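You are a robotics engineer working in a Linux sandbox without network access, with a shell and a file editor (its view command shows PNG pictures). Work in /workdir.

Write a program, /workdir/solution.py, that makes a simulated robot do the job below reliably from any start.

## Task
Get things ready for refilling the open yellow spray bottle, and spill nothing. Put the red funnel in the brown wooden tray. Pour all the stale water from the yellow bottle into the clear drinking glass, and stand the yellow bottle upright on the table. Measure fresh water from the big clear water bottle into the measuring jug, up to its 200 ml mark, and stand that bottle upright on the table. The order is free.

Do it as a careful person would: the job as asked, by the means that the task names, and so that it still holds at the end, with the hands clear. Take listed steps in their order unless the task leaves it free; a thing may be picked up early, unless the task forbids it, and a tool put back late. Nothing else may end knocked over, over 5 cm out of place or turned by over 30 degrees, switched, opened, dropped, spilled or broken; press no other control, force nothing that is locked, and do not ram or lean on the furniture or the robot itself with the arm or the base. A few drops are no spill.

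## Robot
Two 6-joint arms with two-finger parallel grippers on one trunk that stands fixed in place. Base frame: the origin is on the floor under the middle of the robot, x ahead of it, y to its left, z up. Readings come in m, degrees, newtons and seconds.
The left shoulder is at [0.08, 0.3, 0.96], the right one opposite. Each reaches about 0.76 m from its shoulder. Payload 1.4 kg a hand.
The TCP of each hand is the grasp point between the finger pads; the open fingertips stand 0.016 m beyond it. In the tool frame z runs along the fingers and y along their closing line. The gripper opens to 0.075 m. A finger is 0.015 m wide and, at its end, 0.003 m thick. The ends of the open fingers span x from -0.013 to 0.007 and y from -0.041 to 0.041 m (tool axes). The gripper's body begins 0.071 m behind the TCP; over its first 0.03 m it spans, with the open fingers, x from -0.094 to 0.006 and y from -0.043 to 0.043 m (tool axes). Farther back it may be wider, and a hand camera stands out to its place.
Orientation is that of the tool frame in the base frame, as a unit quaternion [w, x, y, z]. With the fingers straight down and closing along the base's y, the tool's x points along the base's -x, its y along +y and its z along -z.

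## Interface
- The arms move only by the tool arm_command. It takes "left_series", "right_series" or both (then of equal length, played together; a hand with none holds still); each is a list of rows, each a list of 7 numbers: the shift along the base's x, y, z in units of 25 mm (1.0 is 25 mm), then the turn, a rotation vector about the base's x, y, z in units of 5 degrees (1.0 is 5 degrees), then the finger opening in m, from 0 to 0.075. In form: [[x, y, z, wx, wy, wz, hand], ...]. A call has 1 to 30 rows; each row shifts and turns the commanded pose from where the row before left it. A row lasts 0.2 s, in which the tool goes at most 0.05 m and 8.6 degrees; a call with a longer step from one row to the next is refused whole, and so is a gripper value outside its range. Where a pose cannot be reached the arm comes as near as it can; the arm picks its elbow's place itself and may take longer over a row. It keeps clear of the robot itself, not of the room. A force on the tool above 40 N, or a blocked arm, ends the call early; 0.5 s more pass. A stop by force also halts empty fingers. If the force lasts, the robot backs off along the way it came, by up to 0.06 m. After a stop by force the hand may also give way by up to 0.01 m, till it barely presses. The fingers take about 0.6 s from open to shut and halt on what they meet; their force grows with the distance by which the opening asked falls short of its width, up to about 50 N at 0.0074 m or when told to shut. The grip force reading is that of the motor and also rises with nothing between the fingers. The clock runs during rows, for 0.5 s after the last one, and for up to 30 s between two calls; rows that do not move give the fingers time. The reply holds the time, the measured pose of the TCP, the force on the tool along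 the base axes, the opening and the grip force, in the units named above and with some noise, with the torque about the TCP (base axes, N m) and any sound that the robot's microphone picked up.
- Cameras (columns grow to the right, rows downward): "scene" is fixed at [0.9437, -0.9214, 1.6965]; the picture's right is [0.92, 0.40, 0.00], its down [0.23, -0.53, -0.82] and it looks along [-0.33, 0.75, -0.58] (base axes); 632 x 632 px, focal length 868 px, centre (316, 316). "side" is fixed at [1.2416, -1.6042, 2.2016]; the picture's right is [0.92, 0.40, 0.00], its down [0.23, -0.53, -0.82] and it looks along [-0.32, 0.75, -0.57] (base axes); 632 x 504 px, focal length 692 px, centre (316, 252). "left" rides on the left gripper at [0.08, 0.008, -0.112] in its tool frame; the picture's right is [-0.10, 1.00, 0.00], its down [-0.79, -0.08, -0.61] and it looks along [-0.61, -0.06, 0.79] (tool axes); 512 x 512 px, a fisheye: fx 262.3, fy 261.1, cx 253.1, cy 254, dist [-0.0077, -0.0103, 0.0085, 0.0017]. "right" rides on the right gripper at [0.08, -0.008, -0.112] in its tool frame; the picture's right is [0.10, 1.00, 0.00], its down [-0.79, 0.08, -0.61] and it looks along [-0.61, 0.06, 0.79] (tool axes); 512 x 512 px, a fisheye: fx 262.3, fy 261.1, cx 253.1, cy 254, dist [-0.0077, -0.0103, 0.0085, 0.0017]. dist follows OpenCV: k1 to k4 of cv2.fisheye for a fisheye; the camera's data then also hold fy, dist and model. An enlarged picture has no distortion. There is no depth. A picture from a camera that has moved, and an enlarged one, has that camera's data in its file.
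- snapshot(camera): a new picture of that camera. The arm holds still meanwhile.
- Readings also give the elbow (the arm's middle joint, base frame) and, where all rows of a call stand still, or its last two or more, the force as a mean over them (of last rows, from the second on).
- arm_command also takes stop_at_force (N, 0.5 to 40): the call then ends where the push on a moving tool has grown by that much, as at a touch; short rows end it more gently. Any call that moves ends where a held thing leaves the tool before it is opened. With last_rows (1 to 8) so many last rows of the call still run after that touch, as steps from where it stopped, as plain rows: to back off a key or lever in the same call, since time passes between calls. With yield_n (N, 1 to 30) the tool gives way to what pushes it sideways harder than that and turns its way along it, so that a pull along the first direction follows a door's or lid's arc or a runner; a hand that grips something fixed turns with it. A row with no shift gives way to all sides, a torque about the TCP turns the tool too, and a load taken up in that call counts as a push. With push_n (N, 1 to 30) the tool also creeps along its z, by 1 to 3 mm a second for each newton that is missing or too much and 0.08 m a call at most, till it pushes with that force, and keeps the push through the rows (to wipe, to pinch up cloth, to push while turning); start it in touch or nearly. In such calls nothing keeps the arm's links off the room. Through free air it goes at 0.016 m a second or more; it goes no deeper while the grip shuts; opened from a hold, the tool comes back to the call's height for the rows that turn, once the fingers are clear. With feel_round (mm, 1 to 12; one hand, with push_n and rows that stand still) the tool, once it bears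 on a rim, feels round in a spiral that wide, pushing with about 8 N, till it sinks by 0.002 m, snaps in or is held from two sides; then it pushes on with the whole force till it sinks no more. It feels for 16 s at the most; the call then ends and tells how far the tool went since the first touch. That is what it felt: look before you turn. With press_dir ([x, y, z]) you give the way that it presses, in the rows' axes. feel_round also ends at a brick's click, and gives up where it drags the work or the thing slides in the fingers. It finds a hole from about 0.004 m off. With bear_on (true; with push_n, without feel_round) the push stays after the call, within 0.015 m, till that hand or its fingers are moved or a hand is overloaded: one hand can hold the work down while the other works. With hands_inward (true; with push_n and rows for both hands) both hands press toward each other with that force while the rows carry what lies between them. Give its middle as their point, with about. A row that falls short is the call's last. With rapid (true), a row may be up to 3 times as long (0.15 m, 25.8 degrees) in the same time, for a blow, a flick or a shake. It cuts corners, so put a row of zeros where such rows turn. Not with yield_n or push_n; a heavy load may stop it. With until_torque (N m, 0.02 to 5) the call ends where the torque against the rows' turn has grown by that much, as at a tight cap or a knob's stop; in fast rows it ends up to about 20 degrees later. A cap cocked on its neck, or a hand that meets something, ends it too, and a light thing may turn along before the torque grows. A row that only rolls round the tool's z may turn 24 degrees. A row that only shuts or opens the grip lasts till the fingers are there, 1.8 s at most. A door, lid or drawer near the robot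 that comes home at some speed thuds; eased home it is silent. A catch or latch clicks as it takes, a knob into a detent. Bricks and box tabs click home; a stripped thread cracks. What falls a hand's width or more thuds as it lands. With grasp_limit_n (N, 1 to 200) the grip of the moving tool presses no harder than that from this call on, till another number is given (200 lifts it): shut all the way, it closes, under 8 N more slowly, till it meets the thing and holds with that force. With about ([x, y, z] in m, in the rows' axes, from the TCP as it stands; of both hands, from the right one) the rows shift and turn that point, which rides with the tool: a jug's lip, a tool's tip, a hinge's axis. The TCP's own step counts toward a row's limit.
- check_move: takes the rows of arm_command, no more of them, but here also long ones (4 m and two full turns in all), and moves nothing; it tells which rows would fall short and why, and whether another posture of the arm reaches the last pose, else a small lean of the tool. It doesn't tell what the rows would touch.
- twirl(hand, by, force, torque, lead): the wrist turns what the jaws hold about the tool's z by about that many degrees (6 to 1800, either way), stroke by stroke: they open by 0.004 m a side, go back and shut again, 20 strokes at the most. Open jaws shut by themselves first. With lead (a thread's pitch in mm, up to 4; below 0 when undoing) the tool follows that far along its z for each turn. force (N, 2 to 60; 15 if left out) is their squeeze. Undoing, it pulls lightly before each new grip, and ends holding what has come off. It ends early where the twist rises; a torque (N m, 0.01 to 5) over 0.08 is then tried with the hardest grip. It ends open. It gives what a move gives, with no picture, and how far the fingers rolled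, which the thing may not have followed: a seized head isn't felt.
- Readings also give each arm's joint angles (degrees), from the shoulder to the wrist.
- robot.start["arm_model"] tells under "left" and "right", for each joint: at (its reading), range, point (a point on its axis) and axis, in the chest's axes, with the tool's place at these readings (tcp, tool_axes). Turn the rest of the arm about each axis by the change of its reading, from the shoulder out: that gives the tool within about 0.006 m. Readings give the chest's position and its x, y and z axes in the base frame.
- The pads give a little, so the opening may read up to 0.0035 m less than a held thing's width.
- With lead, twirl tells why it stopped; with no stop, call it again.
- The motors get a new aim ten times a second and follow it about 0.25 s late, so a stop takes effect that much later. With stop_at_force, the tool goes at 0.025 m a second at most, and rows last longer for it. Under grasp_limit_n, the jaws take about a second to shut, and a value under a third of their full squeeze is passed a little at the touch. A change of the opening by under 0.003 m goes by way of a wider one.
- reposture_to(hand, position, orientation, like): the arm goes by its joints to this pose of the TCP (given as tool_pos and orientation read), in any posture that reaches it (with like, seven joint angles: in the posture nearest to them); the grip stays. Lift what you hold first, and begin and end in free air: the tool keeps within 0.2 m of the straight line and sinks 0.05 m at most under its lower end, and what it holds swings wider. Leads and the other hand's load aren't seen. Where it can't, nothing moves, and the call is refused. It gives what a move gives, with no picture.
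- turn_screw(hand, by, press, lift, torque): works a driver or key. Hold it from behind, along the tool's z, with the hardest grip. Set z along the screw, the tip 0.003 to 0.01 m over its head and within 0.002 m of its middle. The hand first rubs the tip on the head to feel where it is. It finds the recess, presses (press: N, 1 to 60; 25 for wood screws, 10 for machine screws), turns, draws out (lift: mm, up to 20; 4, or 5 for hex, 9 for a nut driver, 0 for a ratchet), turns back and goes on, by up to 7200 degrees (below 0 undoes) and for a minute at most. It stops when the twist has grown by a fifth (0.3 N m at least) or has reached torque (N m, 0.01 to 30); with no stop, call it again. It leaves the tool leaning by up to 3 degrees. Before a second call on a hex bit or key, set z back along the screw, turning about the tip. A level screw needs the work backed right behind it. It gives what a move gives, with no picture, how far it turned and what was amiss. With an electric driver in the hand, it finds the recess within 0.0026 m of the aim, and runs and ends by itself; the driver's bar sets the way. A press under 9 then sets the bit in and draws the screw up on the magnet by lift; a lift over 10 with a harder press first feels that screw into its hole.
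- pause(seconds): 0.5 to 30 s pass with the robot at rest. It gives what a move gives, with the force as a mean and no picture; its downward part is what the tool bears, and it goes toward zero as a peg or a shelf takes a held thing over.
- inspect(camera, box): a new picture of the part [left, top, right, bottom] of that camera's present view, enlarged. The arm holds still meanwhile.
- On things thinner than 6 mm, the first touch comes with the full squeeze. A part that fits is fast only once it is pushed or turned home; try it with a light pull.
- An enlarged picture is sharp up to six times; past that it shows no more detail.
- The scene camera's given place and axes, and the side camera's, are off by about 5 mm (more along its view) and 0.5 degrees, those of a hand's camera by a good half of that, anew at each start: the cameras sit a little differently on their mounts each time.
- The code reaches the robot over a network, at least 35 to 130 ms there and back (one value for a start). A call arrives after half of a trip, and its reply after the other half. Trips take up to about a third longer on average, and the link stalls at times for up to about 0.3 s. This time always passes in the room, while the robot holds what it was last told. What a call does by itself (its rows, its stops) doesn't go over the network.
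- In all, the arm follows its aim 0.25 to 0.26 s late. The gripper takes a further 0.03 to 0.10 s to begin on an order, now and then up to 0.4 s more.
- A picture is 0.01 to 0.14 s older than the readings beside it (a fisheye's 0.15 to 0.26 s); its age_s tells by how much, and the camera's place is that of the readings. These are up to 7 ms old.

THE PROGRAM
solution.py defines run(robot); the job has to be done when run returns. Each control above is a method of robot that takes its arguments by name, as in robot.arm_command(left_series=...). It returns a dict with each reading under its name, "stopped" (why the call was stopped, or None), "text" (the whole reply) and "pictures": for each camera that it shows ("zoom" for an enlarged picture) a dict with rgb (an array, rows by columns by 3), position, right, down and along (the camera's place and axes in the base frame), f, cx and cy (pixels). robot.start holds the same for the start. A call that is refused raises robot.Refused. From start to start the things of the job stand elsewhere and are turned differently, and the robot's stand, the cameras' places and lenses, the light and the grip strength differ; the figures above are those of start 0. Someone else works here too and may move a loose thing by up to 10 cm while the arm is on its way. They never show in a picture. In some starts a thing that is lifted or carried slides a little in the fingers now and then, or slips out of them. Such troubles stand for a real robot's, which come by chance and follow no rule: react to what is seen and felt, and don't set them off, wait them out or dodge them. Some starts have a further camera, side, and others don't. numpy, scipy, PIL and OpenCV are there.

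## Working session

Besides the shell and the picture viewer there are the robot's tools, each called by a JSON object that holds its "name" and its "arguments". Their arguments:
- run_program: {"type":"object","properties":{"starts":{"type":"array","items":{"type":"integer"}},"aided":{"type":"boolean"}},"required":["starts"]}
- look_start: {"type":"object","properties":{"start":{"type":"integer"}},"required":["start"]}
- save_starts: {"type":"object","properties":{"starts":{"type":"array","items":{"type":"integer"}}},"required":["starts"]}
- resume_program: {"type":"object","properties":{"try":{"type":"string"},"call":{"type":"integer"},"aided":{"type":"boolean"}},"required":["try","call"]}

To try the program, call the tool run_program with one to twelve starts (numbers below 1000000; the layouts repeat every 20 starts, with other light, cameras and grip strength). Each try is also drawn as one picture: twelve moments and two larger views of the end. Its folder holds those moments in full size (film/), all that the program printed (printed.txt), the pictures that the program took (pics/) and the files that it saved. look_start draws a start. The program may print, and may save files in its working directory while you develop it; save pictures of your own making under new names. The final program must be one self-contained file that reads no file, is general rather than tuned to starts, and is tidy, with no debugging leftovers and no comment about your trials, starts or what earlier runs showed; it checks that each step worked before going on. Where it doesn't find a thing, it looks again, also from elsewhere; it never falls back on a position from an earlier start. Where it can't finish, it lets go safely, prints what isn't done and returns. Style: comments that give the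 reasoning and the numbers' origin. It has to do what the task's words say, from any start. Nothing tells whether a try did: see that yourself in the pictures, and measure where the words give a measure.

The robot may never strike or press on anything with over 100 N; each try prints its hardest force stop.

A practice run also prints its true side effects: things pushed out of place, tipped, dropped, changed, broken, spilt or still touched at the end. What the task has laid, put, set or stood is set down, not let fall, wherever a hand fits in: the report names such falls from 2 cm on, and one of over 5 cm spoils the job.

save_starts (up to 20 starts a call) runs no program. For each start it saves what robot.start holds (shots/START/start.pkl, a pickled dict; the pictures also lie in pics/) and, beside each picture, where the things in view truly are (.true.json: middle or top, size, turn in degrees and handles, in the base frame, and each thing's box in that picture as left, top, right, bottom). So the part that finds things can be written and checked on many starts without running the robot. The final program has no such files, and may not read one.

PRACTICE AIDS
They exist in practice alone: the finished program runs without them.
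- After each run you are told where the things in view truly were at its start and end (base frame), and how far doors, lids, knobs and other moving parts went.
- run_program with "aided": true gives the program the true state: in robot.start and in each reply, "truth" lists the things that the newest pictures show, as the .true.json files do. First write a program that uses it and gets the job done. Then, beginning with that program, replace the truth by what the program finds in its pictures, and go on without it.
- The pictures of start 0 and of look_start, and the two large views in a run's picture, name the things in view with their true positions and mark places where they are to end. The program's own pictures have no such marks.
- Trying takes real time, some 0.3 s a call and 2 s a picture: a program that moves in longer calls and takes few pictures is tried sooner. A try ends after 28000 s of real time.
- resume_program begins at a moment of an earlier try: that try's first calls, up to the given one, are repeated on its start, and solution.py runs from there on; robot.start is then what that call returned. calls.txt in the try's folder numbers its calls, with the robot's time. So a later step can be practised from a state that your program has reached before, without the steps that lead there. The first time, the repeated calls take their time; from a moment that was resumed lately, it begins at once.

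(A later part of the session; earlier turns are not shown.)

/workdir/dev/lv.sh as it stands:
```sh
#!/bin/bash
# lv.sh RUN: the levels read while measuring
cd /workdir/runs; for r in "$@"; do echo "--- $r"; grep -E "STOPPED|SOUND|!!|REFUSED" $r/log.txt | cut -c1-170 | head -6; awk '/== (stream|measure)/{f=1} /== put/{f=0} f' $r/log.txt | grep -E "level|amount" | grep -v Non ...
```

{"name": "run_program", "arguments": {"starts": [81,82,69,70,71,72,73,74,76,78,95,86]}}

```text
start 81: the program ran to its end; ended at 449 s after 491 calls; force stops 0; side effects: none; picture: runs/031_start81/film.png
truly, at the start (base frame, m): funnel middle [0.324, 0.103, 0.782], turned 10.0 degrees; tray top [0.78, 0.14, 0.759], turned -90.0 degrees; yellow spray bottle middle [0.564, 0.36, 0.827], turned 10.0 degrees; tumbler middle [0.333, 0.213, 0.796], turned -99.0 degrees; pine table top [0.628, 0.35, 0.75], turned -90.0 degrees; big water bottle middle [0.465, -0.09, 0.908], turned -143.0 degrees; measuring jug middle [0.58, 0.115, 0.822], turned -90.0 degrees; paper towel middle [0.679, -0.249, 0.757], its own corners [[0.592, -0.184, 0.754], [0.591, -0.186, 0.755], [0.785, -0.229, 0.757], [0.785, -0.228, 0.756]], 54% lying open; paper towel middle [0.678, -0.247, 0.755], its own corners [[0.591, -0.183, 0.752], [0.591, -0.183, 0.753], [0.784, -0.226, 0.755], [0.784, -0.226, 0.755]], 54% lying open; paper towel middle [0.686, -0.233, 0.751], its own corners [[0.626, -0.171, 0.75], [0.626, -0.171, 0.751], [0.77, -0.211, 0.751], [0.77, -0.211, 0.75]], 54% lying open; paper towel middle [0.687, -0.235, 0.752], its own corners [[0.625, -0.173, 0.752], [0.625, -0.174, 0.752], [0.772, -0.213, 0.752], [0.772, -0.213, 0.751]], 55% lying open; paper towel middle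 [0.692, -0.246, 0.754], its own corners [[0.618, -0.18, 0.754], [0.618, -0.18, 0.755], [0.79, -0.227, 0.754], [0.79, -0.227, 0.753]], 54% lying open; paper towel middle [0.694, -0.244, 0.753], its own corners [[0.622, -0.175, 0.753], [0.622, -0.175, 0.753], [0.792, -0.23, 0.751], [0.792, -0.229, 0.75]], 54% lying open; sponge middle [0.61, 0.55, 0.766]; wooden tray middle [0.78, 0.14, 0.781], turned -90.0 degrees; teaspoon middle [0.605, 0.69, 0.757], turned -82.0 degrees
truly, at the end (base frame, m): funnel middle [0.748, 0.221, 0.791], turned -51.0 degrees; tray top [0.78, 0.14, 0.759], turned -90.0 degrees; yellow spray bottle middle [0.569, 0.363, 0.827], turned 17.0 degrees; tumbler middle [0.333, 0.213, 0.796], turned -99.0 degrees; pine table top [0.628, 0.35, 0.75], turned -90.0 degrees; big water bottle middle [0.472, -0.098, 0.908], turned -147.0 degrees; measuring jug middle [0.58, 0.115, 0.822], turned -90.0 degrees
truly, parts that move: blue sprayer nozzle turns from 0 (shut) to 180 (open) degrees: 180 at the start, 180 to 180 on the way, 180 at the end; blue sprayer trigger turns from 0 (shut) to 24 (open) degrees: -0 at the start, -0 to -0 on the way, -0 at the end; yellow sprayer nozzle turns from 0 (shut) to 180 (open) degrees: 180 at the start, 180 to 180 on the way, 180 at the end; yellow sprayer trigger turns from 0 (shut) to 24 (open) degrees: -0 at the start, -0 to -0 on the way, -0 at the end
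Planning anew: the tray did not stay in place.
Done: putting the funnel in the tray.
Done: emptying the yellow bottle into the glass and standing it up.
Done: measuring 200 ml into the jug and standing the big bottle up.
The jug holds about 200 ml.

start 82: the program ran to its end; ended at 502 s after 606 calls; force stops 0; side effects: none; picture: runs/031_start82/film.png
truly, at the start (base frame, m): funnel middle [0.371, 0.071, 0.782], turned -163.0 degrees; tray top [0.73, -0.01, 0.759], turned -90.0 degrees; yellow spray bottle middle [0.551, 0.177, 0.827], turned -161.0 degrees; tumbler middle [0.379, 0.249, 0.796], turned -55.0 degrees; pine table top [0.578, 0.2, 0.75], turned -90.0 degrees; big water bottle middle [0.609, -0.268, 0.908], turned -77.0 degrees; measuring jug middle [0.534, -0.085, 0.822], turned -81.0 degrees; sponge middle [0.56, 0.4, 0.766]; paper towel middle [0.628, -0.397, 0.755], its own corners [[0.541, -0.333, 0.752], [0.541, -0.333, 0.753], [0.734, -0.376, 0.755], [0.734, -0.376, 0.755]], 54% lying open; paper towel middle [0.629, -0.399, 0.757], its own corners [[0.542, -0.334, 0.754], [0.541, -0.336, 0.755], [0.735, -0.379, 0.757], [0.735, -0.378, 0.756]], 54% lying open; paper towel middle [0.636, -0.383, 0.751], its own corners [[0.576, -0.321, 0.75], [0.576, -0.321, 0.751], [0.72, -0.361, 0.751], [0.72, -0.361, 0.75]], 54% lying open; paper towel middle [0.637, -0.385, 0.752], its own corners [[0.575, -0.323, 0.752], [0.575, -0.324, 0.752], [0.722, -0.363, 0.752], [0.722, -0.363, 0.751]], 55% lying open; paper towel middle [0.642, -0.396, 0.754], its own corners [[0.568, -0.33, 0.754], [0.568, -0.33, 0.755], [0.74, -0.377, 0.754], [0.74, -0.377, 0.753]], 54% lying open; paper towel middle [0.644, -0.394, 0.753],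 its own corners [[0.572, -0.325, 0.753], [0.572, -0.325, 0.753], [0.742, -0.38, 0.751], [0.742, -0.379, 0.75]], 54% lying open; teaspoon middle [0.555, 0.54, 0.757], turned -82.0 degrees; hand mirror middle [0.69, 0.48, 0.756], turned -86.0 degrees
truly, at the end (base frame, m): funnel middle [0.695, 0.05, 0.791], turned -134.0 degrees; tray top [0.73, -0.01, 0.759], turned -90.0 degrees; yellow spray bottle middle [0.556, 0.176, 0.827], turned -161.0 degrees; tumbler middle [0.379, 0.249, 0.796], turned -55.0 degrees; pine table top [0.578, 0.2, 0.75], turned -90.0 degrees; big water bottle middle [0.606, -0.269, 0.908], turned -61.0 degrees; measuring jug middle [0.534, -0.085, 0.822], turned -81.0 degrees
truly, parts that move: blue sprayer nozzle turns from 0 (shut) to 180 (open) degrees: 180 at the start, 180 to 180 on the way, 180 at the end; blue sprayer trigger turns from 0 (shut) to 24 (open) degrees: -0 at the start, -0 to -0 on the way, -0 at the end; yellow sprayer nozzle turns from 0 (shut) to 180 (open) degrees: 180 at the start, 180 to 180 on the way, 180 at the end; yellow sprayer trigger turns from 0 (shut) to 24 (open) degrees: -0 at the start, -0 to -0 on the way, -0 at the end
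Trouble: the left arm was stopped: stopped in row 5 (left hand): the held thing left the tool; the commanded pose is now the measured one.
Trouble: the yellow bottle slides in the fingers.
Planning anew: the tray did not stay in place.
Done: putting the funnel in the tray.
Done: emptying the yellow bottle into the glass and standing it up.
Done: measuring 200 ml into the jug and standing the big bottle up.
The jug holds about 199 ml.

start 69: the program ran to its end; ended at 450 s after 511 calls; force stops 0; side effects: none; picture: runs/031_start69/film.png
truly, at the start (base frame, m): funnel middle [0.518, -0.133, 0.782], turned -47.0 degrees; tray top [0.735, 0.226, 0.759], turned -45.0 degrees; yellow spray bottle middle [0.436, 0.24, 0.827], turned -160.0 degrees; tumbler middle [0.433, -0.045, 0.796], turned 98.0 degrees; pine table top [0.479, 0.267, 0.75], turned -45.0 degrees; big water bottle middle [0.745, -0.088, 0.908], turned -87.0 degrees; measuring jug middle [0.611, 0.067, 0.822], turned -45.0 degrees; sponge middle [0.325, 0.396, 0.766]; teaspoon middle [0.223, 0.491, 0.757], turned -37.0 degrees; hand mirror middle [0.361, 0.544, 0.756], turned -41.0 degrees; yellow sprayer nozzle middle [0.42, 0.598, 0.764], turned to 180.0 degrees (shut 0.0, open 180.0); yellow sprayer trigger middle [0.404, 0.614, 0.787], turned to -0.0 degrees (shut 0.0, open 24.0); spray head middle [0.358, 0.66, 0.823], turned 135.0 degrees; seed tray middle [0.113, 0.651, 0.772], turned -42.0 degrees; kitchen scale tare button middle [0.236, 0.71, 0.769], slid to -0.0 (shut 0.0, open 0.002)
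truly, at the end (base frame, m): funnel middle [0.69, 0.263, 0.791], turned 51.0 degrees; tray top [0.735, 0.226, 0.759], turned -45.0 degrees; yellow spray bottle middle [0.433, 0.243, 0.827], turned -166.0 degrees; tumbler middle [0.433, -0.045, 0.796], turned 98.0 degrees; pine table top [0.479, 0.267, 0.75], turned -45.0 degrees; big water bottle middle [0.75, -0.09, 0.908], turned -91.0 degrees; measuring jug middle [0.611, 0.067, 0.822], turned -45.0 degrees; sponge middle [0.325, 0.396, 0.766]; teaspoon middle [0.223, 0.491, 0.757], turned -37.0 degrees; hand mirror middle [0.361, 0.544, 0.756], turned -41.0 degrees
truly, parts that move: yellow sprayer nozzle turns from 0 (shut) to 180 (open) degrees: 180 at the start, 180 to 180 on the way, 180 at the end; yellow sprayer trigger turns from 0 (shut) to 24 (open) degrees: -0 at the start, -0 to -0 on the way, -0 at the end; kitchen scale tare button slides from 0 (shut) to 2 (open) mm: -0 at the start, -0 to -0 on the way, -0 at the end; blue sprayer nozzle turns from 0 (shut) to 180 (open) degrees: 180 at the start, 180 to 180 on the way, 180 at the end; blue sprayer trigger turns from 0 (shut) to 24 (open) degrees: -0 at the start, -0 to -0 on the way, -0 at the end
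Done: putting the funnel in the tray.
Done: emptying the yellow bottle into the glass and standing it up.
Done: measuring 200 ml into the jug and standing the big bottle up.
The jug holds about 201 ml.

start 70: the program ran to its end; ended at 451 s after 514 calls; force stops 0; side effects: none; picture: runs/031_start70/film.png
truly, at the start (base frame, m): funnel middle [0.291, -0.058, 0.782], turned 43.0 degrees; tray top [0.73, 0.09, 0.759], turned -90.0 degrees; yellow spray bottle middle [0.499, 0.215, 0.827], turned -15.0 degrees; tumbler middle [0.284, 0.194, 0.796], turned 141.0 degrees; pine table top [0.578, 0.3, 0.75], turned -90.0 degrees; big water bottle middle [0.519, -0.109, 0.908], turned -20.0 degrees; measuring jug middle [0.49, 0.066, 0.822], turned -15.0 degrees; paper towel middle [0.629, -0.299, 0.757], its own corners [[0.542, -0.234, 0.754], [0.541, -0.236, 0.755], [0.735, -0.279, 0.757], [0.735, -0.278, 0.756]], 54% lying open; paper towel middle [0.628, -0.297, 0.755], its own corners [[0.541, -0.233, 0.752], [0.541, -0.233, 0.753], [0.734, -0.276, 0.755], [0.734, -0.276, 0.755]], 54% lying open; paper towel middle [0.637, -0.285, 0.752], its own corners [[0.575, -0.223, 0.752], [0.575, -0.224, 0.752], [0.722, -0.263, 0.752], [0.722, -0.263, 0.751]], 55% lying open; paper towel middle [0.642, -0.296, 0.754], its own corners [[0.568, -0.23, 0.754], [0.568, -0.23, 0.755], [0.74, -0.277, 0.754], [0.74, -0.277, 0.753]], 54% lying open; paper towel middle [0.644, -0.294, 0.753], its own corners [[0.572, -0.225, 0.753], [0.572, -0.225, 0.753], [0.742, -0.28, 0.751], [0.742, -0.279, 0.75]], 54% lying open; sponge middle [0.56, 0.5, 0.766]; teaspoon middle [0.555, 0.64, 0.757], turned -82.0 degrees; hand mirror middle [0.69, 0.58, 0.756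], turned -86.0 degrees; wooden tray middle [0.73, 0.09, 0.781], turned -90.0 degrees
truly, at the end (base frame, m): funnel middle [0.691, 0.151, 0.791], turned 111.0 degrees; tray top [0.73, 0.09, 0.759], turned -90.0 degrees; yellow spray bottle middle [0.541, 0.176, 0.827], turned -16.0 degrees; tumbler middle [0.284, 0.194, 0.796], turned 141.0 degrees; pine table top [0.578, 0.3, 0.75], turned -90.0 degrees; big water bottle middle [0.526, -0.11, 0.908], turned -20.0 degrees; measuring jug middle [0.49, 0.066, 0.822], turned -15.0 degrees
truly, parts that move: blue sprayer trigger turns from 0 (shut) to 24 (open) degrees: -0 at the start, -0 to -0 on the way, -0 at the end; blue sprayer nozzle turns from 0 (shut) to 180 (open) degrees: 180 at the start, 180 to 180 on the way, 180 at the end; yellow sprayer nozzle turns from 0 (shut) to 180 (open) degrees: 180 at the start, 180 to 180 on the way, 180 at the end; yellow sprayer trigger turns from 0 (shut) to 24 (open) degrees: -0 at the start, -0 to -0 on the way, -0 at the end
Planning anew: the yellow bottle did not stay in place.
Done: putting the funnel in the tray.
Done: emptying the yellow bottle into the glass and standing it up.
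Done: measuring 200 ml into the jug and standing the big bottle up.
The jug holds about 198 ml.

start 71: the program ran to its end; ended at 452 s after 466 calls; force stops 0; side effects: none; picture: runs/031_start71/film.png
truly, at the start (base frame, m): funnel middle [0.347, -0.131, 0.782], turned 2.0 degrees; tray top [0.73, 0.04, 0.759], turned -90.0 degrees; yellow spray bottle middle [0.438, 0.33, 0.827], turned -149.0 degrees; tumbler middle [0.379, 0.177, 0.796], turned 48.0 degrees; pine table top [0.578, 0.25, 0.75], turned -90.0 degrees; big water bottle middle [0.405, -0.242, 0.908], turned -81.0 degrees; measuring jug middle [0.53, 0.015, 0.822], turned -90.0 degrees; paper towel middle [0.629, -0.349, 0.757], its own corners [[0.542, -0.284, 0.754], [0.541, -0.286, 0.755], [0.735, -0.329, 0.757], [0.735, -0.328, 0.756]], 54% lying open; paper towel middle [0.628, -0.347, 0.755], its own corners [[0.541, -0.283, 0.752], [0.541, -0.283, 0.753], [0.734, -0.326, 0.755], [0.734, -0.326, 0.755]], 54% lying open; paper towel middle [0.636, -0.333, 0.751], its own corners [[0.576, -0.271, 0.75], [0.576, -0.271, 0.751], [0.72, -0.311, 0.751], [0.72, -0.311, 0.75]], 54% lying open; paper towel middle [0.637, -0.335, 0.752], its own corners [[0.575, -0.273, 0.752], [0.575, -0.274, 0.752], [0.722, -0.313, 0.752], [0.722, -0.313, 0.751]], 55% lying open; paper towel middle [0.642, -0.346, 0.754], its own corners [[0.568, -0.28, 0.754], [0.568, -0.28, 0.755], [0.74, -0.327, 0.754], [0.74, -0.327, 0.753]], 54% lying open; paper towel middle [0.644, -0.344, 0.753], its own corners [[0.572, -0.275, 0.753], [0.572, -0.275, 0.753], [0.742, -0.33, 0.751], [0.742, -0.329, 0.75]], 54% lying open; sponge middle [0.56, 0.45, 0.766]; bottle cap middle [0.8, -0.2,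 0.759], turned -90.0 degrees; teaspoon middle [0.555, 0.59, 0.757], turned -82.0 degrees
truly, at the end (base frame, m): funnel middle [0.697, 0.103, 0.791], turned 33.0 degrees; tray top [0.73, 0.04, 0.759], turned -90.0 degrees; yellow spray bottle middle [0.441, 0.329, 0.827], turned -149.0 degrees; tumbler middle [0.379, 0.177, 0.796], turned 48.0 degrees; pine table top [0.578, 0.25, 0.75], turned -90.0 degrees; big water bottle middle [0.403, -0.244, 0.908], turned -87.0 degrees; measuring jug middle [0.53, 0.015, 0.822], turned -90.0 degrees
truly, parts that move: blue sprayer trigger turns from 0 (shut) to 24 (open) degrees: -0 at the start, -0 to -0 on the way, -0 at the end; blue sprayer nozzle turns from 0 (shut) to 180 (open) degrees: 180 at the start, 180 to 180 on the way, 180 at the end; yellow sprayer trigger turns from 0 (shut) to 24 (open) degrees: -0 at the start, -0 to -0 on the way, -0 at the end; yellow sprayer nozzle turns from 0 (shut) to 180 (open) degrees: 180 at the start, 180 to 180 on the way, 180 at the end
Done: putting the funnel in the tray.
Done: emptying the yellow bottle into the glass and standing it up.
Done: measuring 200 ml into the jug and standing the big bottle up.
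The jug holds about 198 ml.

start 72: the program ran to its end; ended at 474 s after 479 calls; force stops 0; side effects: none; picture: runs/031_start72/film.png
truly, at the start (base frame, m): funnel middle [0.321, -0.093, 0.782], turned 2.0 degrees; tray top [0.68, 0.04, 0.759], turned -90.0 degrees; yellow spray bottle middle [0.599, 0.266, 0.827], turned 106.0 degrees; tumbler middle [0.226, 0.169, 0.796], turned 52.0 degrees; pine table top [0.528, 0.25, 0.75], turned -90.0 degrees; big water bottle middle [0.421, -0.266, 0.908], turned 17.0 degrees; measuring jug middle [0.415, 0.126, 0.822], turned -20.0 degrees; sponge middle [0.51, 0.45, 0.766]; paper towel middle [0.579, -0.349, 0.757], its own corners [[0.492, -0.284, 0.754], [0.491, -0.286, 0.755], [0.685, -0.329, 0.757], [0.685, -0.328, 0.756]], 54% lying open; paper towel middle [0.578, -0.347, 0.755], its own corners [[0.491, -0.283, 0.752], [0.491, -0.283, 0.753], [0.684, -0.326, 0.755], [0.684, -0.326, 0.755]], 54% lying open; paper towel middle [0.587, -0.335, 0.752], its own corners [[0.525, -0.273, 0.752], [0.525, -0.274, 0.752], [0.672, -0.313, 0.752], [0.672, -0.313, 0.751]], 55% lying open; paper towel middle [0.586, -0.333, 0.751], its own corners [[0.526, -0.271, 0.75], [0.526, -0.271, 0.751], [0.67, -0.311, 0.751], [0.67, -0.311, 0.75]], 54% lying open; paper towel middle [0.592, -0.346, 0.754], its own corners [[0.518, -0.28, 0.754], [0.518, -0.28, 0.755], [0.69, -0.327, 0.754], [0.69, -0.327, 0.753]], 54% lying open; paper towel middle [0.594, -0.344, 0.753], its own corners [[0.522, -0.275, 0.753], [0.522, -0.275, 0.753], [0.692, -0.33, 0.751], [0.692, -0.329, 0.75]], 54% lying open; teaspoon middle [0.505, 0.59, 0.757], turned -82.0 degrees; hand mirror middle [0.64, 0.53, 0.756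], turned -86.0 degrees
truly, at the end (base frame, m): funnel middle [0.672, -0.026, 0.791], turned -58.0 degrees; tray top [0.68, 0.04, 0.759], turned -90.0 degrees; yellow spray bottle middle [0.604, 0.263, 0.827], turned 105.0 degrees; tumbler middle [0.226, 0.169, 0.796], turned 52.0 degrees; pine table top [0.528, 0.25, 0.75], turned -90.0 degrees; big water bottle middle [0.42, -0.272, 0.908], turned 15.0 degrees; measuring jug middle [0.415, 0.126, 0.822], turned -20.0 degrees
truly, parts that move: blue sprayer trigger turns from 0 (shut) to 24 (open) degrees: -0 at the start, -0 to -0 on the way, -0 at the end; blue sprayer nozzle turns from 0 (shut) to 180 (open) degrees: 180 at the start, 180 to 180 on the way, 180 at the end; yellow sprayer trigger turns from 0 (shut) to 24 (open) degrees: -0 at the start, -0 to -0 on the way, -0 at the end; yellow sprayer nozzle turns from 0 (shut) to 180 (open) degrees: 180 at the start, 180 to 180 on the way, 180 at the end
Done: putting the funnel in the tray.
Done: emptying the yellow bottle into the glass and standing it up.
Done: measuring 200 ml into the jug and standing the big bottle up.
The jug holds about 203 ml.

start 73: the program ran to its end; ended at 451 s after 495 calls; force stops 0; side effects: none; picture: runs/031_start73/film.png
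truly, at the start (base frame, m): funnel middle [0.327, -0.161, 0.782], turned -164.0 degrees; tray top [0.78, -0.06, 0.759], turned -90.0 degrees; yellow spray bottle middle [0.562, 0.225, 0.827], turned -156.0 degrees; tumbler middle [0.433, 0.159, 0.796], turned -115.0 degrees; pine table top [0.628, 0.15, 0.75], turned -90.0 degrees; big water bottle middle [0.45, -0.33, 0.908], turned -64.0 degrees; measuring jug middle [0.543, -0.08, 0.822], turned 83.0 degrees; sponge middle [0.61, 0.35, 0.766]; teaspoon middle [0.605, 0.49, 0.757], turned -82.0 degrees; hand mirror middle [0.74, 0.43, 0.756], turned -86.0 degrees; paper towel middle [0.686, -0.433, 0.751], its own corners [[0.626, -0.371, 0.75], [0.626, -0.371, 0.751], [0.77, -0.411, 0.751], [0.77, -0.411, 0.75]], 54% lying open; paper towel middle [0.678, -0.447, 0.755], its own corners [[0.591, -0.383, 0.752], [0.591, -0.383, 0.753], [0.784, -0.426, 0.755], [0.784, -0.426, 0.755]], 54% lying open; paper towel middle [0.679, -0.449, 0.757], its own corners [[0.592, -0.384, 0.754], [0.591, -0.386, 0.755], [0.785, -0.429, 0.757], [0.785, -0.428, 0.756]], 54% lying open; paper towel middle [0.687, -0.435, 0.752], its own corners [[0.625, -0.373, 0.752], [0.625, -0.374, 0.752], [0.772, -0.413, 0.752], [0.772, -0.413, 0.751]], 55% lying open; paper towel middle [0.692, -0.446, 0.754], its own corners [[0.618, -0.38, 0.754], [0.618, -0.38, 0.755], [0.79, -0.427, 0.754], [0.79, -0.427, 0.753]], 54% lying open; paper towel middle [0.694, -0.444, 0.753], its own corners [[0.622, -0.375, 0.753], [0.622, -0.375, 0.753], [0.792, -0.43, 0.751], [0.792, -0.429, 0.75]], 54% lying open
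truly, at the end (base frame, m): funnel middle [0.737, -0.115, 0.791], turned 166.0 degrees; tray top [0.78, -0.06, 0.759], turned -90.0 degrees; yellow spray bottle middle [0.566, 0.224, 0.827], turned -154.0 degrees; tumbler middle [0.433, 0.159, 0.796], turned -115.0 degrees; pine table top [0.628, 0.15, 0.75], turned -90.0 degrees; big water bottle middle [0.446, -0.334, 0.908], turned -73.0 degrees; measuring jug middle [0.543, -0.08, 0.822], turned 83.0 degrees
truly, parts that move: blue sprayer nozzle turns from 0 (shut) to 180 (open) degrees: 180 at the start, 180 to 180 on the way, 180 at the end; blue sprayer trigger turns from 0 (shut) to 24 (open) degrees: -0 at the start, -0 to -0 on the way, -0 at the end; yellow sprayer trigger turns from 0 (shut) to 24 (open) degrees: -0 at the start, -0 to -0 on the way, -0 at the end; yellow sprayer nozzle turns from 0 (shut) to 180 (open) degrees: 180 at the start, 180 to 180 on the way, 180 at the end; kitchen scale tare button slides from 0 (shut) to 2 (open) mm: -0 at the start, -0 to -0 on the way, -0 at the end
Done: putting the funnel in the tray.
Done: emptying the yellow bottle into the glass and standing it up.
Done: measuring 200 ml into the jug and standing the big bottle up.
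The jug holds about 201 ml.

start 74: the program ran to its end; ended at 457 s after 532 calls; force stops 0; side effects: none; picture: runs/031_start74/film.png
truly, at the start (base frame, m): funnel middle [0.22, -0.121, 0.782], turned 74.0 degrees; tray top [0.68, -0.01, 0.759], turned -90.0 degrees; yellow spray bottle middle [0.421, 0.214, 0.827], turned -29.0 degrees; tumbler middle [0.236, 0.152, 0.796], turned -40.0 degrees; pine table top [0.528, 0.2, 0.75], turned -90.0 degrees; big water bottle middle [0.367, -0.242, 0.908], turned -15.0 degrees; measuring jug middle [0.444, -0.063, 0.822], turned -101.0 degrees; paper towel middle [0.579, -0.399, 0.757], its own corners [[0.492, -0.334, 0.754], [0.491, -0.336, 0.755], [0.685, -0.379, 0.757], [0.685, -0.378, 0.756]], 54% lying open; paper towel middle [0.578, -0.397, 0.755], its own corners [[0.491, -0.333, 0.752], [0.491, -0.333, 0.753], [0.684, -0.376, 0.755], [0.684, -0.376, 0.755]], 54% lying open; paper towel middle [0.586, -0.383, 0.751], its own corners [[0.526, -0.321, 0.75], [0.526, -0.321, 0.751], [0.67, -0.361, 0.751], [0.67, -0.361, 0.75]], 54% lying open; paper towel middle [0.587, -0.385, 0.752], its own corners [[0.525, -0.323, 0.752], [0.525, -0.324, 0.752], [0.672, -0.363, 0.752], [0.672, -0.363, 0.751]], 55% lying open; paper towel middle [0.592, -0.396, 0.754], its own corners [[0.518, -0.33, 0.754], [0.518, -0.33, 0.755], [0.69, -0.377, 0.754], [0.69, -0.377, 0.753]], 54% lying open; paper towel middle [0.594, -0.394, 0.753], its own corners [[0.522, -0.325, 0.753], [0.522, -0.325, 0.753], [0.692, -0.38, 0.751], [0.692, -0.379, 0.75]], 54% lying open; sponge middle [0.51, 0.4, 0.766]; teaspoon middle [0.505, 0.54, 0.757], turned -82.0 degrees; bottle cap middle [0.75, -0.25, 0.759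], turned -90.0 degrees
truly, at the end (base frame, m): funnel middle [0.666, 0.048, 0.791], turned -166.0 degrees; tray top [0.68, -0.01, 0.759], turned -90.0 degrees; yellow spray bottle middle [0.422, 0.212, 0.827], turned -28.0 degrees; tumbler middle [0.236, 0.152, 0.796], turned -40.0 degrees; pine table top [0.528, 0.2, 0.75], turned -90.0 degrees; big water bottle middle [0.367, -0.246, 0.908], turned -17.0 degrees; measuring jug middle [0.444, -0.063, 0.822], turned -101.0 degrees
truly, parts that move: blue sprayer trigger turns from 0 (shut) to 24 (open) degrees: -0 at the start, -0 to -0 on the way, -0 at the end; blue sprayer nozzle turns from 0 (shut) to 180 (open) degrees: 180 at the start, 180 to 180 on the way, 180 at the end; yellow sprayer trigger turns from 0 (shut) to 24 (open) degrees: -0 at the start, -0 to -0 on the way, -0 at the end
Done: putting the funnel in the tray.
Done: emptying the yellow bottle into the glass and standing it up.
Done: measuring 200 ml into the jug and standing the big bottle up.
The jug holds about 198 ml.

start 76: the program ran to its end; ended at 471 s after 520 calls; force stops 0; side effects: none; picture: runs/031_start76/film.png
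truly, at the start (base frame, m): funnel middle [0.23, 0.039, 0.782], turned -94.0 degrees; tray top [0.68, 0.04, 0.759], turned -90.0 degrees; yellow spray bottle middle [0.491, 0.29, 0.827], turned 2.0 degrees; tumbler middle [0.281, 0.204, 0.796], turned 127.0 degrees; pine table top [0.528, 0.25, 0.75], turned -90.0 degrees; big water bottle middle [0.318, -0.132, 0.908], turned 177.0 degrees; measuring jug middle [0.465, -0.002, 0.822], turned -109.0 degrees; sponge middle [0.51, 0.45, 0.766]; paper towel middle [0.579, -0.349, 0.757], its own corners [[0.492, -0.284, 0.754], [0.491, -0.286, 0.755], [0.685, -0.329, 0.757], [0.685, -0.328, 0.756]], 54% lying open; paper towel middle [0.578, -0.347, 0.755], its own corners [[0.491, -0.283, 0.752], [0.491, -0.283, 0.753], [0.684, -0.326, 0.755], [0.684, -0.326, 0.755]], 54% lying open; paper towel middle [0.586, -0.333, 0.751], its own corners [[0.526, -0.271, 0.75], [0.526, -0.271, 0.751], [0.67, -0.311, 0.751], [0.67, -0.311, 0.75]], 54% lying open; paper towel middle [0.587, -0.335, 0.752], its own corners [[0.525, -0.273, 0.752], [0.525, -0.274, 0.752], [0.672, -0.313, 0.752], [0.672, -0.313, 0.751]], 55% lying open; paper towel middle [0.592, -0.346, 0.754], its own corners [[0.518, -0.28, 0.754], [0.518, -0.28, 0.755], [0.69, -0.327, 0.754], [0.69, -0.327, 0.753]], 54% lying open; paper towel middle [0.594, -0.344, 0.753], its own corners [[0.522, -0.275, 0.753], [0.522, -0.275, 0.753], [0.692, -0.33, 0.751], [0.692, -0.329, 0.75]], 54% lying open; teaspoon middle [0.505, 0.59, 0.757], turned -82.0 degrees; hand mirror middle [0.64, 0.53, 0.756], turned -86.0 degrees
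truly, at the end (base frame, m): funnel middle [0.673, 0.099, 0.791], turned 25.0 degrees; tray top [0.68, 0.04, 0.759], turned -90.0 degrees; yellow spray bottle middle [0.497, 0.289, 0.827], turned 2.0 degrees; tumbler middle [0.281, 0.204, 0.796], turned 128.0 degrees; pine table top [0.528, 0.25, 0.75], turned -90.0 degrees; big water bottle middle [0.315, -0.13, 0.908], turned -173.0 degrees; measuring jug middle [0.465, -0.002, 0.822], turned -109.0 degrees
truly, parts that move: blue sprayer nozzle turns from 0 (shut) to 180 (open) degrees: 180 at the start, 180 to 180 on the way, 180 at the end; blue sprayer trigger turns from 0 (shut) to 24 (open) degrees: -0 at the start, -0 to -0 on the way, -0 at the end; yellow sprayer trigger turns from 0 (shut) to 24 (open) degrees: -0 at the start, -0 to -0 on the way, -0 at the end; yellow sprayer nozzle turns from 0 (shut) to 180 (open) degrees: 180 at the start, 180 to 180 on the way, 180 at the end
Done: putting the funnel in the tray.
Done: emptying the yellow bottle into the glass and standing it up.
Done: measuring 200 ml into the jug and standing the big bottle up.
The jug holds about 202 ml.

start 78: the program ran to its end; ended at 417 s after 463 calls; force stops 0; side effects: none; picture: runs/031_start78/film.png
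truly, at the start (base frame, m): funnel middle [0.312, 0.015, 0.782], turned -70.0 degrees; tray top [0.68, 0.04, 0.759], turned -90.0 degrees; yellow spray bottle middle [0.502, 0.194, 0.827], turned 110.0 degrees; tumbler middle [0.367, 0.196, 0.796], turned -48.0 degrees; pine table top [0.528, 0.25, 0.75], turned -90.0 degrees; big water bottle middle [0.408, -0.165, 0.908], turned 53.0 degrees; measuring jug middle [0.471, 0.038, 0.822], turned 91.0 degrees; sponge middle [0.51, 0.45, 0.766]; paper towel middle [0.579, -0.349, 0.757], its own corners [[0.492, -0.284, 0.754], [0.491, -0.286, 0.755], [0.685, -0.329, 0.757], [0.685, -0.328, 0.756]], 54% lying open; paper towel middle [0.578, -0.347, 0.755], its own corners [[0.491, -0.283, 0.752], [0.491, -0.283, 0.753], [0.684, -0.326, 0.755], [0.684, -0.326, 0.755]], 54% lying open; paper towel middle [0.586, -0.333, 0.751], its own corners [[0.526, -0.271, 0.75], [0.526, -0.271, 0.751], [0.67, -0.311, 0.751], [0.67, -0.311, 0.75]], 54% lying open; paper towel middle [0.587, -0.335, 0.752], its own corners [[0.525, -0.273, 0.752], [0.525, -0.274, 0.752], [0.672, -0.313, 0.752], [0.672, -0.313, 0.751]], 55% lying open; paper towel middle [0.592, -0.346, 0.754], its own corners [[0.518, -0.28, 0.754], [0.518, -0.28, 0.755], [0.69, -0.327, 0.754], [0.69, -0.327, 0.753]], 54% lying open; paper towel middle [0.594, -0.344, 0.753], its own corners [[0.522, -0.275, 0.753], [0.522, -0.275, 0.753], [0.692, -0.33, 0.751], [0.692, -0.329, 0.75]], 54% lying open; teaspoon middle [0.505, 0.59, 0.757], turned -82.0 degrees; hand mirror middle [0.64, 0.53, 0.756], turned -86.0 degrees
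truly, at the end (base frame, m): funnel middle [0.647, 0.092, 0.791], turned -61.0 degrees; tray top [0.68, 0.04, 0.759], turned -90.0 degrees; yellow spray bottle middle [0.507, 0.196, 0.827], turned 108.0 degrees; tumbler middle [0.367, 0.196, 0.796], turned -48.0 degrees; pine table top [0.528, 0.25, 0.75], turned -90.0 degrees; big water bottle middle [0.407, -0.172, 0.908], turned 60.0 degrees; measuring jug middle [0.471, 0.038, 0.822], turned 91.0 degrees
truly, parts that move: blue sprayer nozzle turns from 0 (shut) to 180 (open) degrees: 180 at the start, 180 to 180 on the way, 180 at the end; blue sprayer trigger turns from 0 (shut) to 24 (open) degrees: -0 at the start, -0 to -0 on the way, -0 at the end; yellow sprayer trigger turns from 0 (shut) to 24 (open) degrees: -0 at the start, -0 to -0 on the way, -0 at the end; yellow sprayer nozzle turns from 0 (shut) to 180 (open) degrees: 180 at the start, 180 to 180 on the way, 180 at the end
Done: putting the funnel in the tray.
Done: emptying the yellow bottle into the glass and standing it up.
Done: measuring 200 ml into the jug and standing the big bottle up.
The jug holds about 202 ml.

start 95: the program ran to its end; ended at 463 s after 462 calls; force stops 0; side effects: none; picture: runs/031_start95/film.png
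truly, at the start (base frame, m): funnel middle [0.328, -0.085, 0.782], turned 168.0 degrees; tray top [0.68, 0.04, 0.759], turned -90.0 degrees; yellow spray bottle middle [0.601, 0.296, 0.827], turned -116.0 degrees; tumbler middle [0.297, 0.147, 0.796], turned 92.0 degrees; pine table top [0.528, 0.25, 0.75], turned -90.0 degrees; big water bottle middle [0.389, -0.231, 0.908], turned 35.0 degrees; measuring jug middle [0.458, 0.073, 0.822], turned 179.0 degrees; paper towel middle [0.579, -0.349, 0.757], its own corners [[0.492, -0.284, 0.754], [0.491, -0.286, 0.755], [0.685, -0.329, 0.757], [0.685, -0.328, 0.756]], 54% lying open; paper towel middle [0.578, -0.347, 0.755], its own corners [[0.491, -0.283, 0.752], [0.491, -0.283, 0.753], [0.684, -0.326, 0.755], [0.684, -0.326, 0.755]], 54% lying open; paper towel middle [0.586, -0.333, 0.751], its own corners [[0.526, -0.271, 0.75], [0.526, -0.271, 0.751], [0.67, -0.311, 0.751], [0.67, -0.311, 0.75]], 54% lying open; paper towel middle [0.587, -0.335, 0.752], its own corners [[0.525, -0.273, 0.752], [0.525, -0.274, 0.752], [0.672, -0.313, 0.752], [0.672, -0.313, 0.751]], 55% lying open; paper towel middle [0.592, -0.346, 0.754], its own corners [[0.518, -0.28, 0.754], [0.518, -0.28, 0.755], [0.69, -0.327, 0.754], [0.69, -0.327, 0.753]], 54% lying open; paper towel middle [0.594, -0.344, 0.753], its own corners [[0.522, -0.275, 0.753], [0.522, -0.275, 0.753], [0.692, -0.33, 0.751], [0.692, -0.329, 0.75]], 54% lying open; sponge middle [0.51, 0.45, 0.766]; bottle cap middle [0.75, -0.2, 0.759], turned -90.0 degrees; teaspoon middle [0.505, 0.59, 0.757], turned -82.0 degrees
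truly, at the end (base frame, m): funnel middle [0.636, 0.1, 0.791], turned 174.0 degrees; tray top [0.68, 0.04, 0.759], turned -90.0 degrees; yellow spray bottle middle [0.604, 0.295, 0.827], turned -113.0 degrees; tumbler middle [0.297, 0.147, 0.796], turned 92.0 degrees; pine table top [0.528, 0.25, 0.75], turned -90.0 degrees; big water bottle middle [0.39, -0.234, 0.908], turned 35.0 degrees; measuring jug middle [0.458, 0.073, 0.822], turned 179.0 degrees
truly, parts that move: blue sprayer nozzle turns from 0 (shut) to 180 (open) degrees: 180 at the start, 180 to 180 on the way, 180 at the end; blue sprayer trigger turns from 0 (shut) to 24 (open) degrees: -0 at the start, -0 to -0 on the way, -0 at the end; yellow sprayer trigger turns from 0 (shut) to 24 (open) degrees: -0 at the start, -0 to -0 on the way, -0 at the end; yellow sprayer nozzle turns from 0 (shut) to 180 (open) degrees: 180 at the start, 180 to 180 on the way, 180 at the end
Done: putting the funnel in the tray.
Done: emptying the yellow bottle into the glass and standing it up.
Done: measuring 200 ml into the jug and standing the big bottle up.
The jug holds about 197 ml.

start 86: the program ran to its end; ended at 450 s after 466 calls; force stops 0; side effects: none; picture: runs/031_start86/film.png
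truly, at the start (base frame, m): funnel middle [0.366, 0.018, 0.782], turned 172.0 degrees; tray top [0.73, 0.09, 0.759], turned -90.0 degrees; yellow spray bottle middle [0.538, 0.369, 0.827], turned 59.0 degrees; tumbler middle [0.327, 0.202, 0.796], turned -129.0 degrees; pine table top [0.578, 0.3, 0.75], turned -90.0 degrees; big water bottle middle [0.37, -0.142, 0.908], turned -161.0 degrees; measuring jug middle [0.523, 0.069, 0.822], turned -78.0 degrees; paper towel middle [0.629, -0.299, 0.757], its own corners [[0.542, -0.234, 0.754], [0.541, -0.236, 0.755], [0.735, -0.279, 0.757], [0.735, -0.278, 0.756]], 54% lying open; paper towel middle [0.628, -0.297, 0.755], its own corners [[0.541, -0.233, 0.752], [0.541, -0.233, 0.753], [0.734, -0.276, 0.755], [0.734, -0.276, 0.755]], 54% lying open; paper towel middle [0.636, -0.283, 0.751], its own corners [[0.576, -0.221, 0.75], [0.576, -0.221, 0.751], [0.72, -0.261, 0.751], [0.72, -0.261, 0.75]], 54% lying open; paper towel middle [0.637, -0.285, 0.752], its own corners [[0.575, -0.223, 0.752], [0.575, -0.224, 0.752], [0.722, -0.263, 0.752], [0.722, -0.263, 0.751]], 55% lying open; paper towel middle [0.642, -0.296, 0.754], its own corners [[0.568, -0.23, 0.754], [0.568, -0.23, 0.755], [0.74, -0.277, 0.754], [0.74, -0.277, 0.753]], 54% lying open; paper towel middle [0.644, -0.294, 0.753], its own corners [[0.572, -0.225, 0.753], [0.572, -0.225, 0.753], [0.742, -0.28, 0.751], [0.742, -0.279, 0.75]], 54% lying open; sponge middle [0.56, 0.5, 0.766]; teaspoon middle [0.555, 0.64, 0.757], turned -82.0 degrees; hand mirror middle [0.69, 0.58, 0.756], turned -86.0 degrees
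truly, at the end (base frame, m): funnel middle [0.714, 0.146, 0.791], turned -161.0 degrees; tray top [0.73, 0.09, 0.759], turned -90.0 degrees; yellow spray bottle middle [0.55, 0.372, 0.827], turned 67.0 degrees; tumbler middle [0.327, 0.202, 0.796], turned -129.0 degrees; pine table top [0.578, 0.3, 0.75], turned -90.0 degrees; big water bottle middle [0.369, -0.151, 0.908], turned -161.0 degrees; measuring jug middle [0.523, 0.069, 0.822], turned -78.0 degrees
truly, parts that move: blue sprayer nozzle turns from 0 (shut) to 180 (open) degrees: 180 at the start, 180 to 180 on the way, 180 at the end; blue sprayer trigger turns from 0 (shut) to 24 (open) degrees: -0 at the start, -0 to -0 on the way, -0 at the end; yellow sprayer nozzle turns from 0 (shut) to 180 (open) degrees: 180 at the start, 180 to 180 on the way, 180 at the end; yellow sprayer trigger turns from 0 (shut) to 24 (open) degrees: -0 at the start, -0 to -0 on the way, -0 at the end
Planning anew: the yellow bottle did not stay in place.
Done: putting the funnel in the tray.
Done: emptying the yellow bottle into the glass and standing it up.
Done: measuring 200 ml into the jug and standing the big bottle up.
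The jug holds about 198 ml.
```

```bash
cd /workdir/runs; export OMP_NUM_THREADS=1; ../dev/lv.sh $(ls -d 031_*) | cut -c1-420; python ../dev/ck1.py $(ls -d 031_*); for r in 031_start81 031_start82 031_start86; do echo $r; grep -B12 -A6 -E "did not stay" $r/log.txt | grep -E "==|search|!!" | cut -c1-150; done
```

```text
--- 031_start69
330s 94@92.2;335s 107@86.4;341s 107@84.2;346s 110@84.8;352s 112@85.3;358s 118@86.2;363s 131@86.9;369s 148@87.2;375s 162@87.5;380s 176@87.8;386s 188@88.1;392s 196@87.8;397s 201@87.4;397s 201@87.4;397s    amount 201;

--- 031_start70
238 226s !! review the yellow bottle did not stay in place 
330s 100@91.9;334s 112@85.8;340s 112@83.8;345s 113@84.5;350s 114@84.7;356s 120@85.3;361s 137@86.0;366s 170@86.3;371s 153@85.4;377s 156@85.8;382s 166@86.3;387s 178@86.9;392s 188@87.1;398s 197@86.9;398s 198@86.9;398s    amount 198;

--- 031_start71
344s 80@92.0;349s 94@86.8;355s 98@85.2;361s 106@85.4;366s 120@86.2;372s 139@87.0;378s 153@87.5;384s 172@88.2;390s 192@88.6;396s 199@87.9;396s 198@87.9;396s    amount 198;

--- 031_start72
366s 76@92.2;370s 92@87.2;376s 94@86.1;381s 103@87.0;387s 123@87.8;392s 138@87.8;398s 154@88.2;404s 171@88.3;409s 186@89.2;415s 204@89.8;415s 203@89.8;415s    amount 203;

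--- 031_start73
342s 84@92.4;346s 97@87.1;352s 100@85.3;358s 104@85.8;363s 121@86.7;369s 135@86.6;374s 151@87.7;380s 170@88.1;386s 190@88.3;391s 201@87.8;391s 201@87.8;391s    amount 201;

--- 031_start74
334s 86@91.1;339s 97@85.6;345s 98@83.6;350s 101@84.3;356s 103@84.5;362s 115@85.1;367s 133@85.8;373s 148@86.4;379s 164@86.8;385s 180@87.4;390s 190@87.0;396s 199@86.9;396s 198@86.9;396s    amount 198;

--- 031_start76
342s 82@91.0;347s 93@85.5;352s 93@83.3;358s 94@83.9;364s 99@84.6;369s 111@85.2;375s 125@85.6;380s 141@86.1;386s 158@86.8;391s 174@86.7;397s 187@87.2;402s 196@86.8;402s 196@86.8;408s 203@86.3;408s 202@86.3;408s    amount 202;

--- 031_start78
290s 72@90.6;295s 83@84.7;300s 83@82.4;305s 85@83.3;311s 86@83.7;316s 98@84.7;322s 112@85.1;327s 125@85.4;332s 142@86.0;338s 158@86.3;343s 173@87.0;349s 190@87.2;354s 194@86.2;359s 203@86.3;359s 202@86.3;359s    amount 202;

--- 031_start81
60 63s !! review the tray did not stay in place 
321s 73@91.8;326s 84@86.1;331s 84@83.7;337s 86@84.4;342s 90@85.2;348s 94@85.7;353s 107@86.2;359s 122@87.0;364s 143@87.1;370s 161@87.3;375s 175@87.6;381s 185@87.7;386s 195@87.8;392s 200@87.0;392s 200@87.0;392s    amount 200;

--- 031_start82
115 109s STOPPED stopped in row 5 (left hand): the held thing left the tool; the commanded pose is now the measured one
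117 112s !! arrive the left arm was stopped: stopped in row 5 (left hand): the held thing left the tool; the commanded pose is now the measured one 
118 113s !! arrive the yellow bottle slides in the fingers 
413 344s !! review the tray did not stay in place 
249s 87@91.6;254s 99@85.8;259s 99@83.4;264s 99@84.0;270s 103@84.3;275s 104@85.5;280s 119@86.1;286s 133@86.1;291s 146@86.7;297s 161@87.1;302s 176@87.3;308s 187@87.4;313s 192@87.1;319s 198@86.7;319s 199@86.7;319s    amount 199;

--- 031_start86
120 112s !! review the yellow bottle did not stay in place 
335s 69@92.3;340s 83@86.2;345s 84@84.2;350s 85@84.8;356s 88@85.3;361s 101@85.8;366s 112@86.6;372s 131@87.0;377s 148@87.3;383s 163@87.8;388s 176@88.3;393s 191@88.3;399s 198@87.7;399s 198@87.7;399s    amount 198;

--- 031_start95
328s 71@90.5;333s 79@84.9;338s 80@82.7;344s 81@83.3;349s 84@83.9;355s 98@84.7;360s 111@85.0;366s 126@85.8;371s 144@86.1;377s 159@86.2;383s 174@86.8;388s 189@86.8;394s 198@86.3;394s 197@86.3;394s    amount 197;

031_start81
44 48s == put l fun wall 125
56 60s      search tra 3 old 0.54/1.0 new 0.67 [-10.  -1.   0.]
60 63s      search tra 3 old 0.55/1.0 new 0.68 [-10.  -1.   0.]
60 63s !! review the tray did not stay in place 
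60 63s == put l fun wall 179
031_start82
399 333s      search yel 3 old 0.42/1.0 new 0.47 [-6. -4.  0.]
409 340s      search jug 3 old 0.47/1.0 new 0.48 [-0.  0.  0.]
409 340s      search tra 3 old 0.48/1.0 new 0.65 [-11.  -0.   0.]
413 344s      search jug 3 old 0.48/1.0 new 0.49 [-1.  0.  0.]
413 344s      search tra 3 old 0.49/1.0 new 0.65 [-11.  -0.   0.]
413 344s !! review the tray did not stay in place 
413 344s == put r big wall 4616
420 349s      search jug 3 old 0.52/1.0 new 0.55 [-1.  1.  0.]
031_start86
89 90s == take yellow bottle wall 258
115 109s      search yel 3 old 0.53/1.0 new 0.77 [  2. -14.   0.]
119 112s      search yel 3 old 0.53/1.0 new 0.77 [  1. -14.   0.]
120 112s !! review the yellow bottle did not stay in place 
123 118s == take yellow bottle wall 330
```

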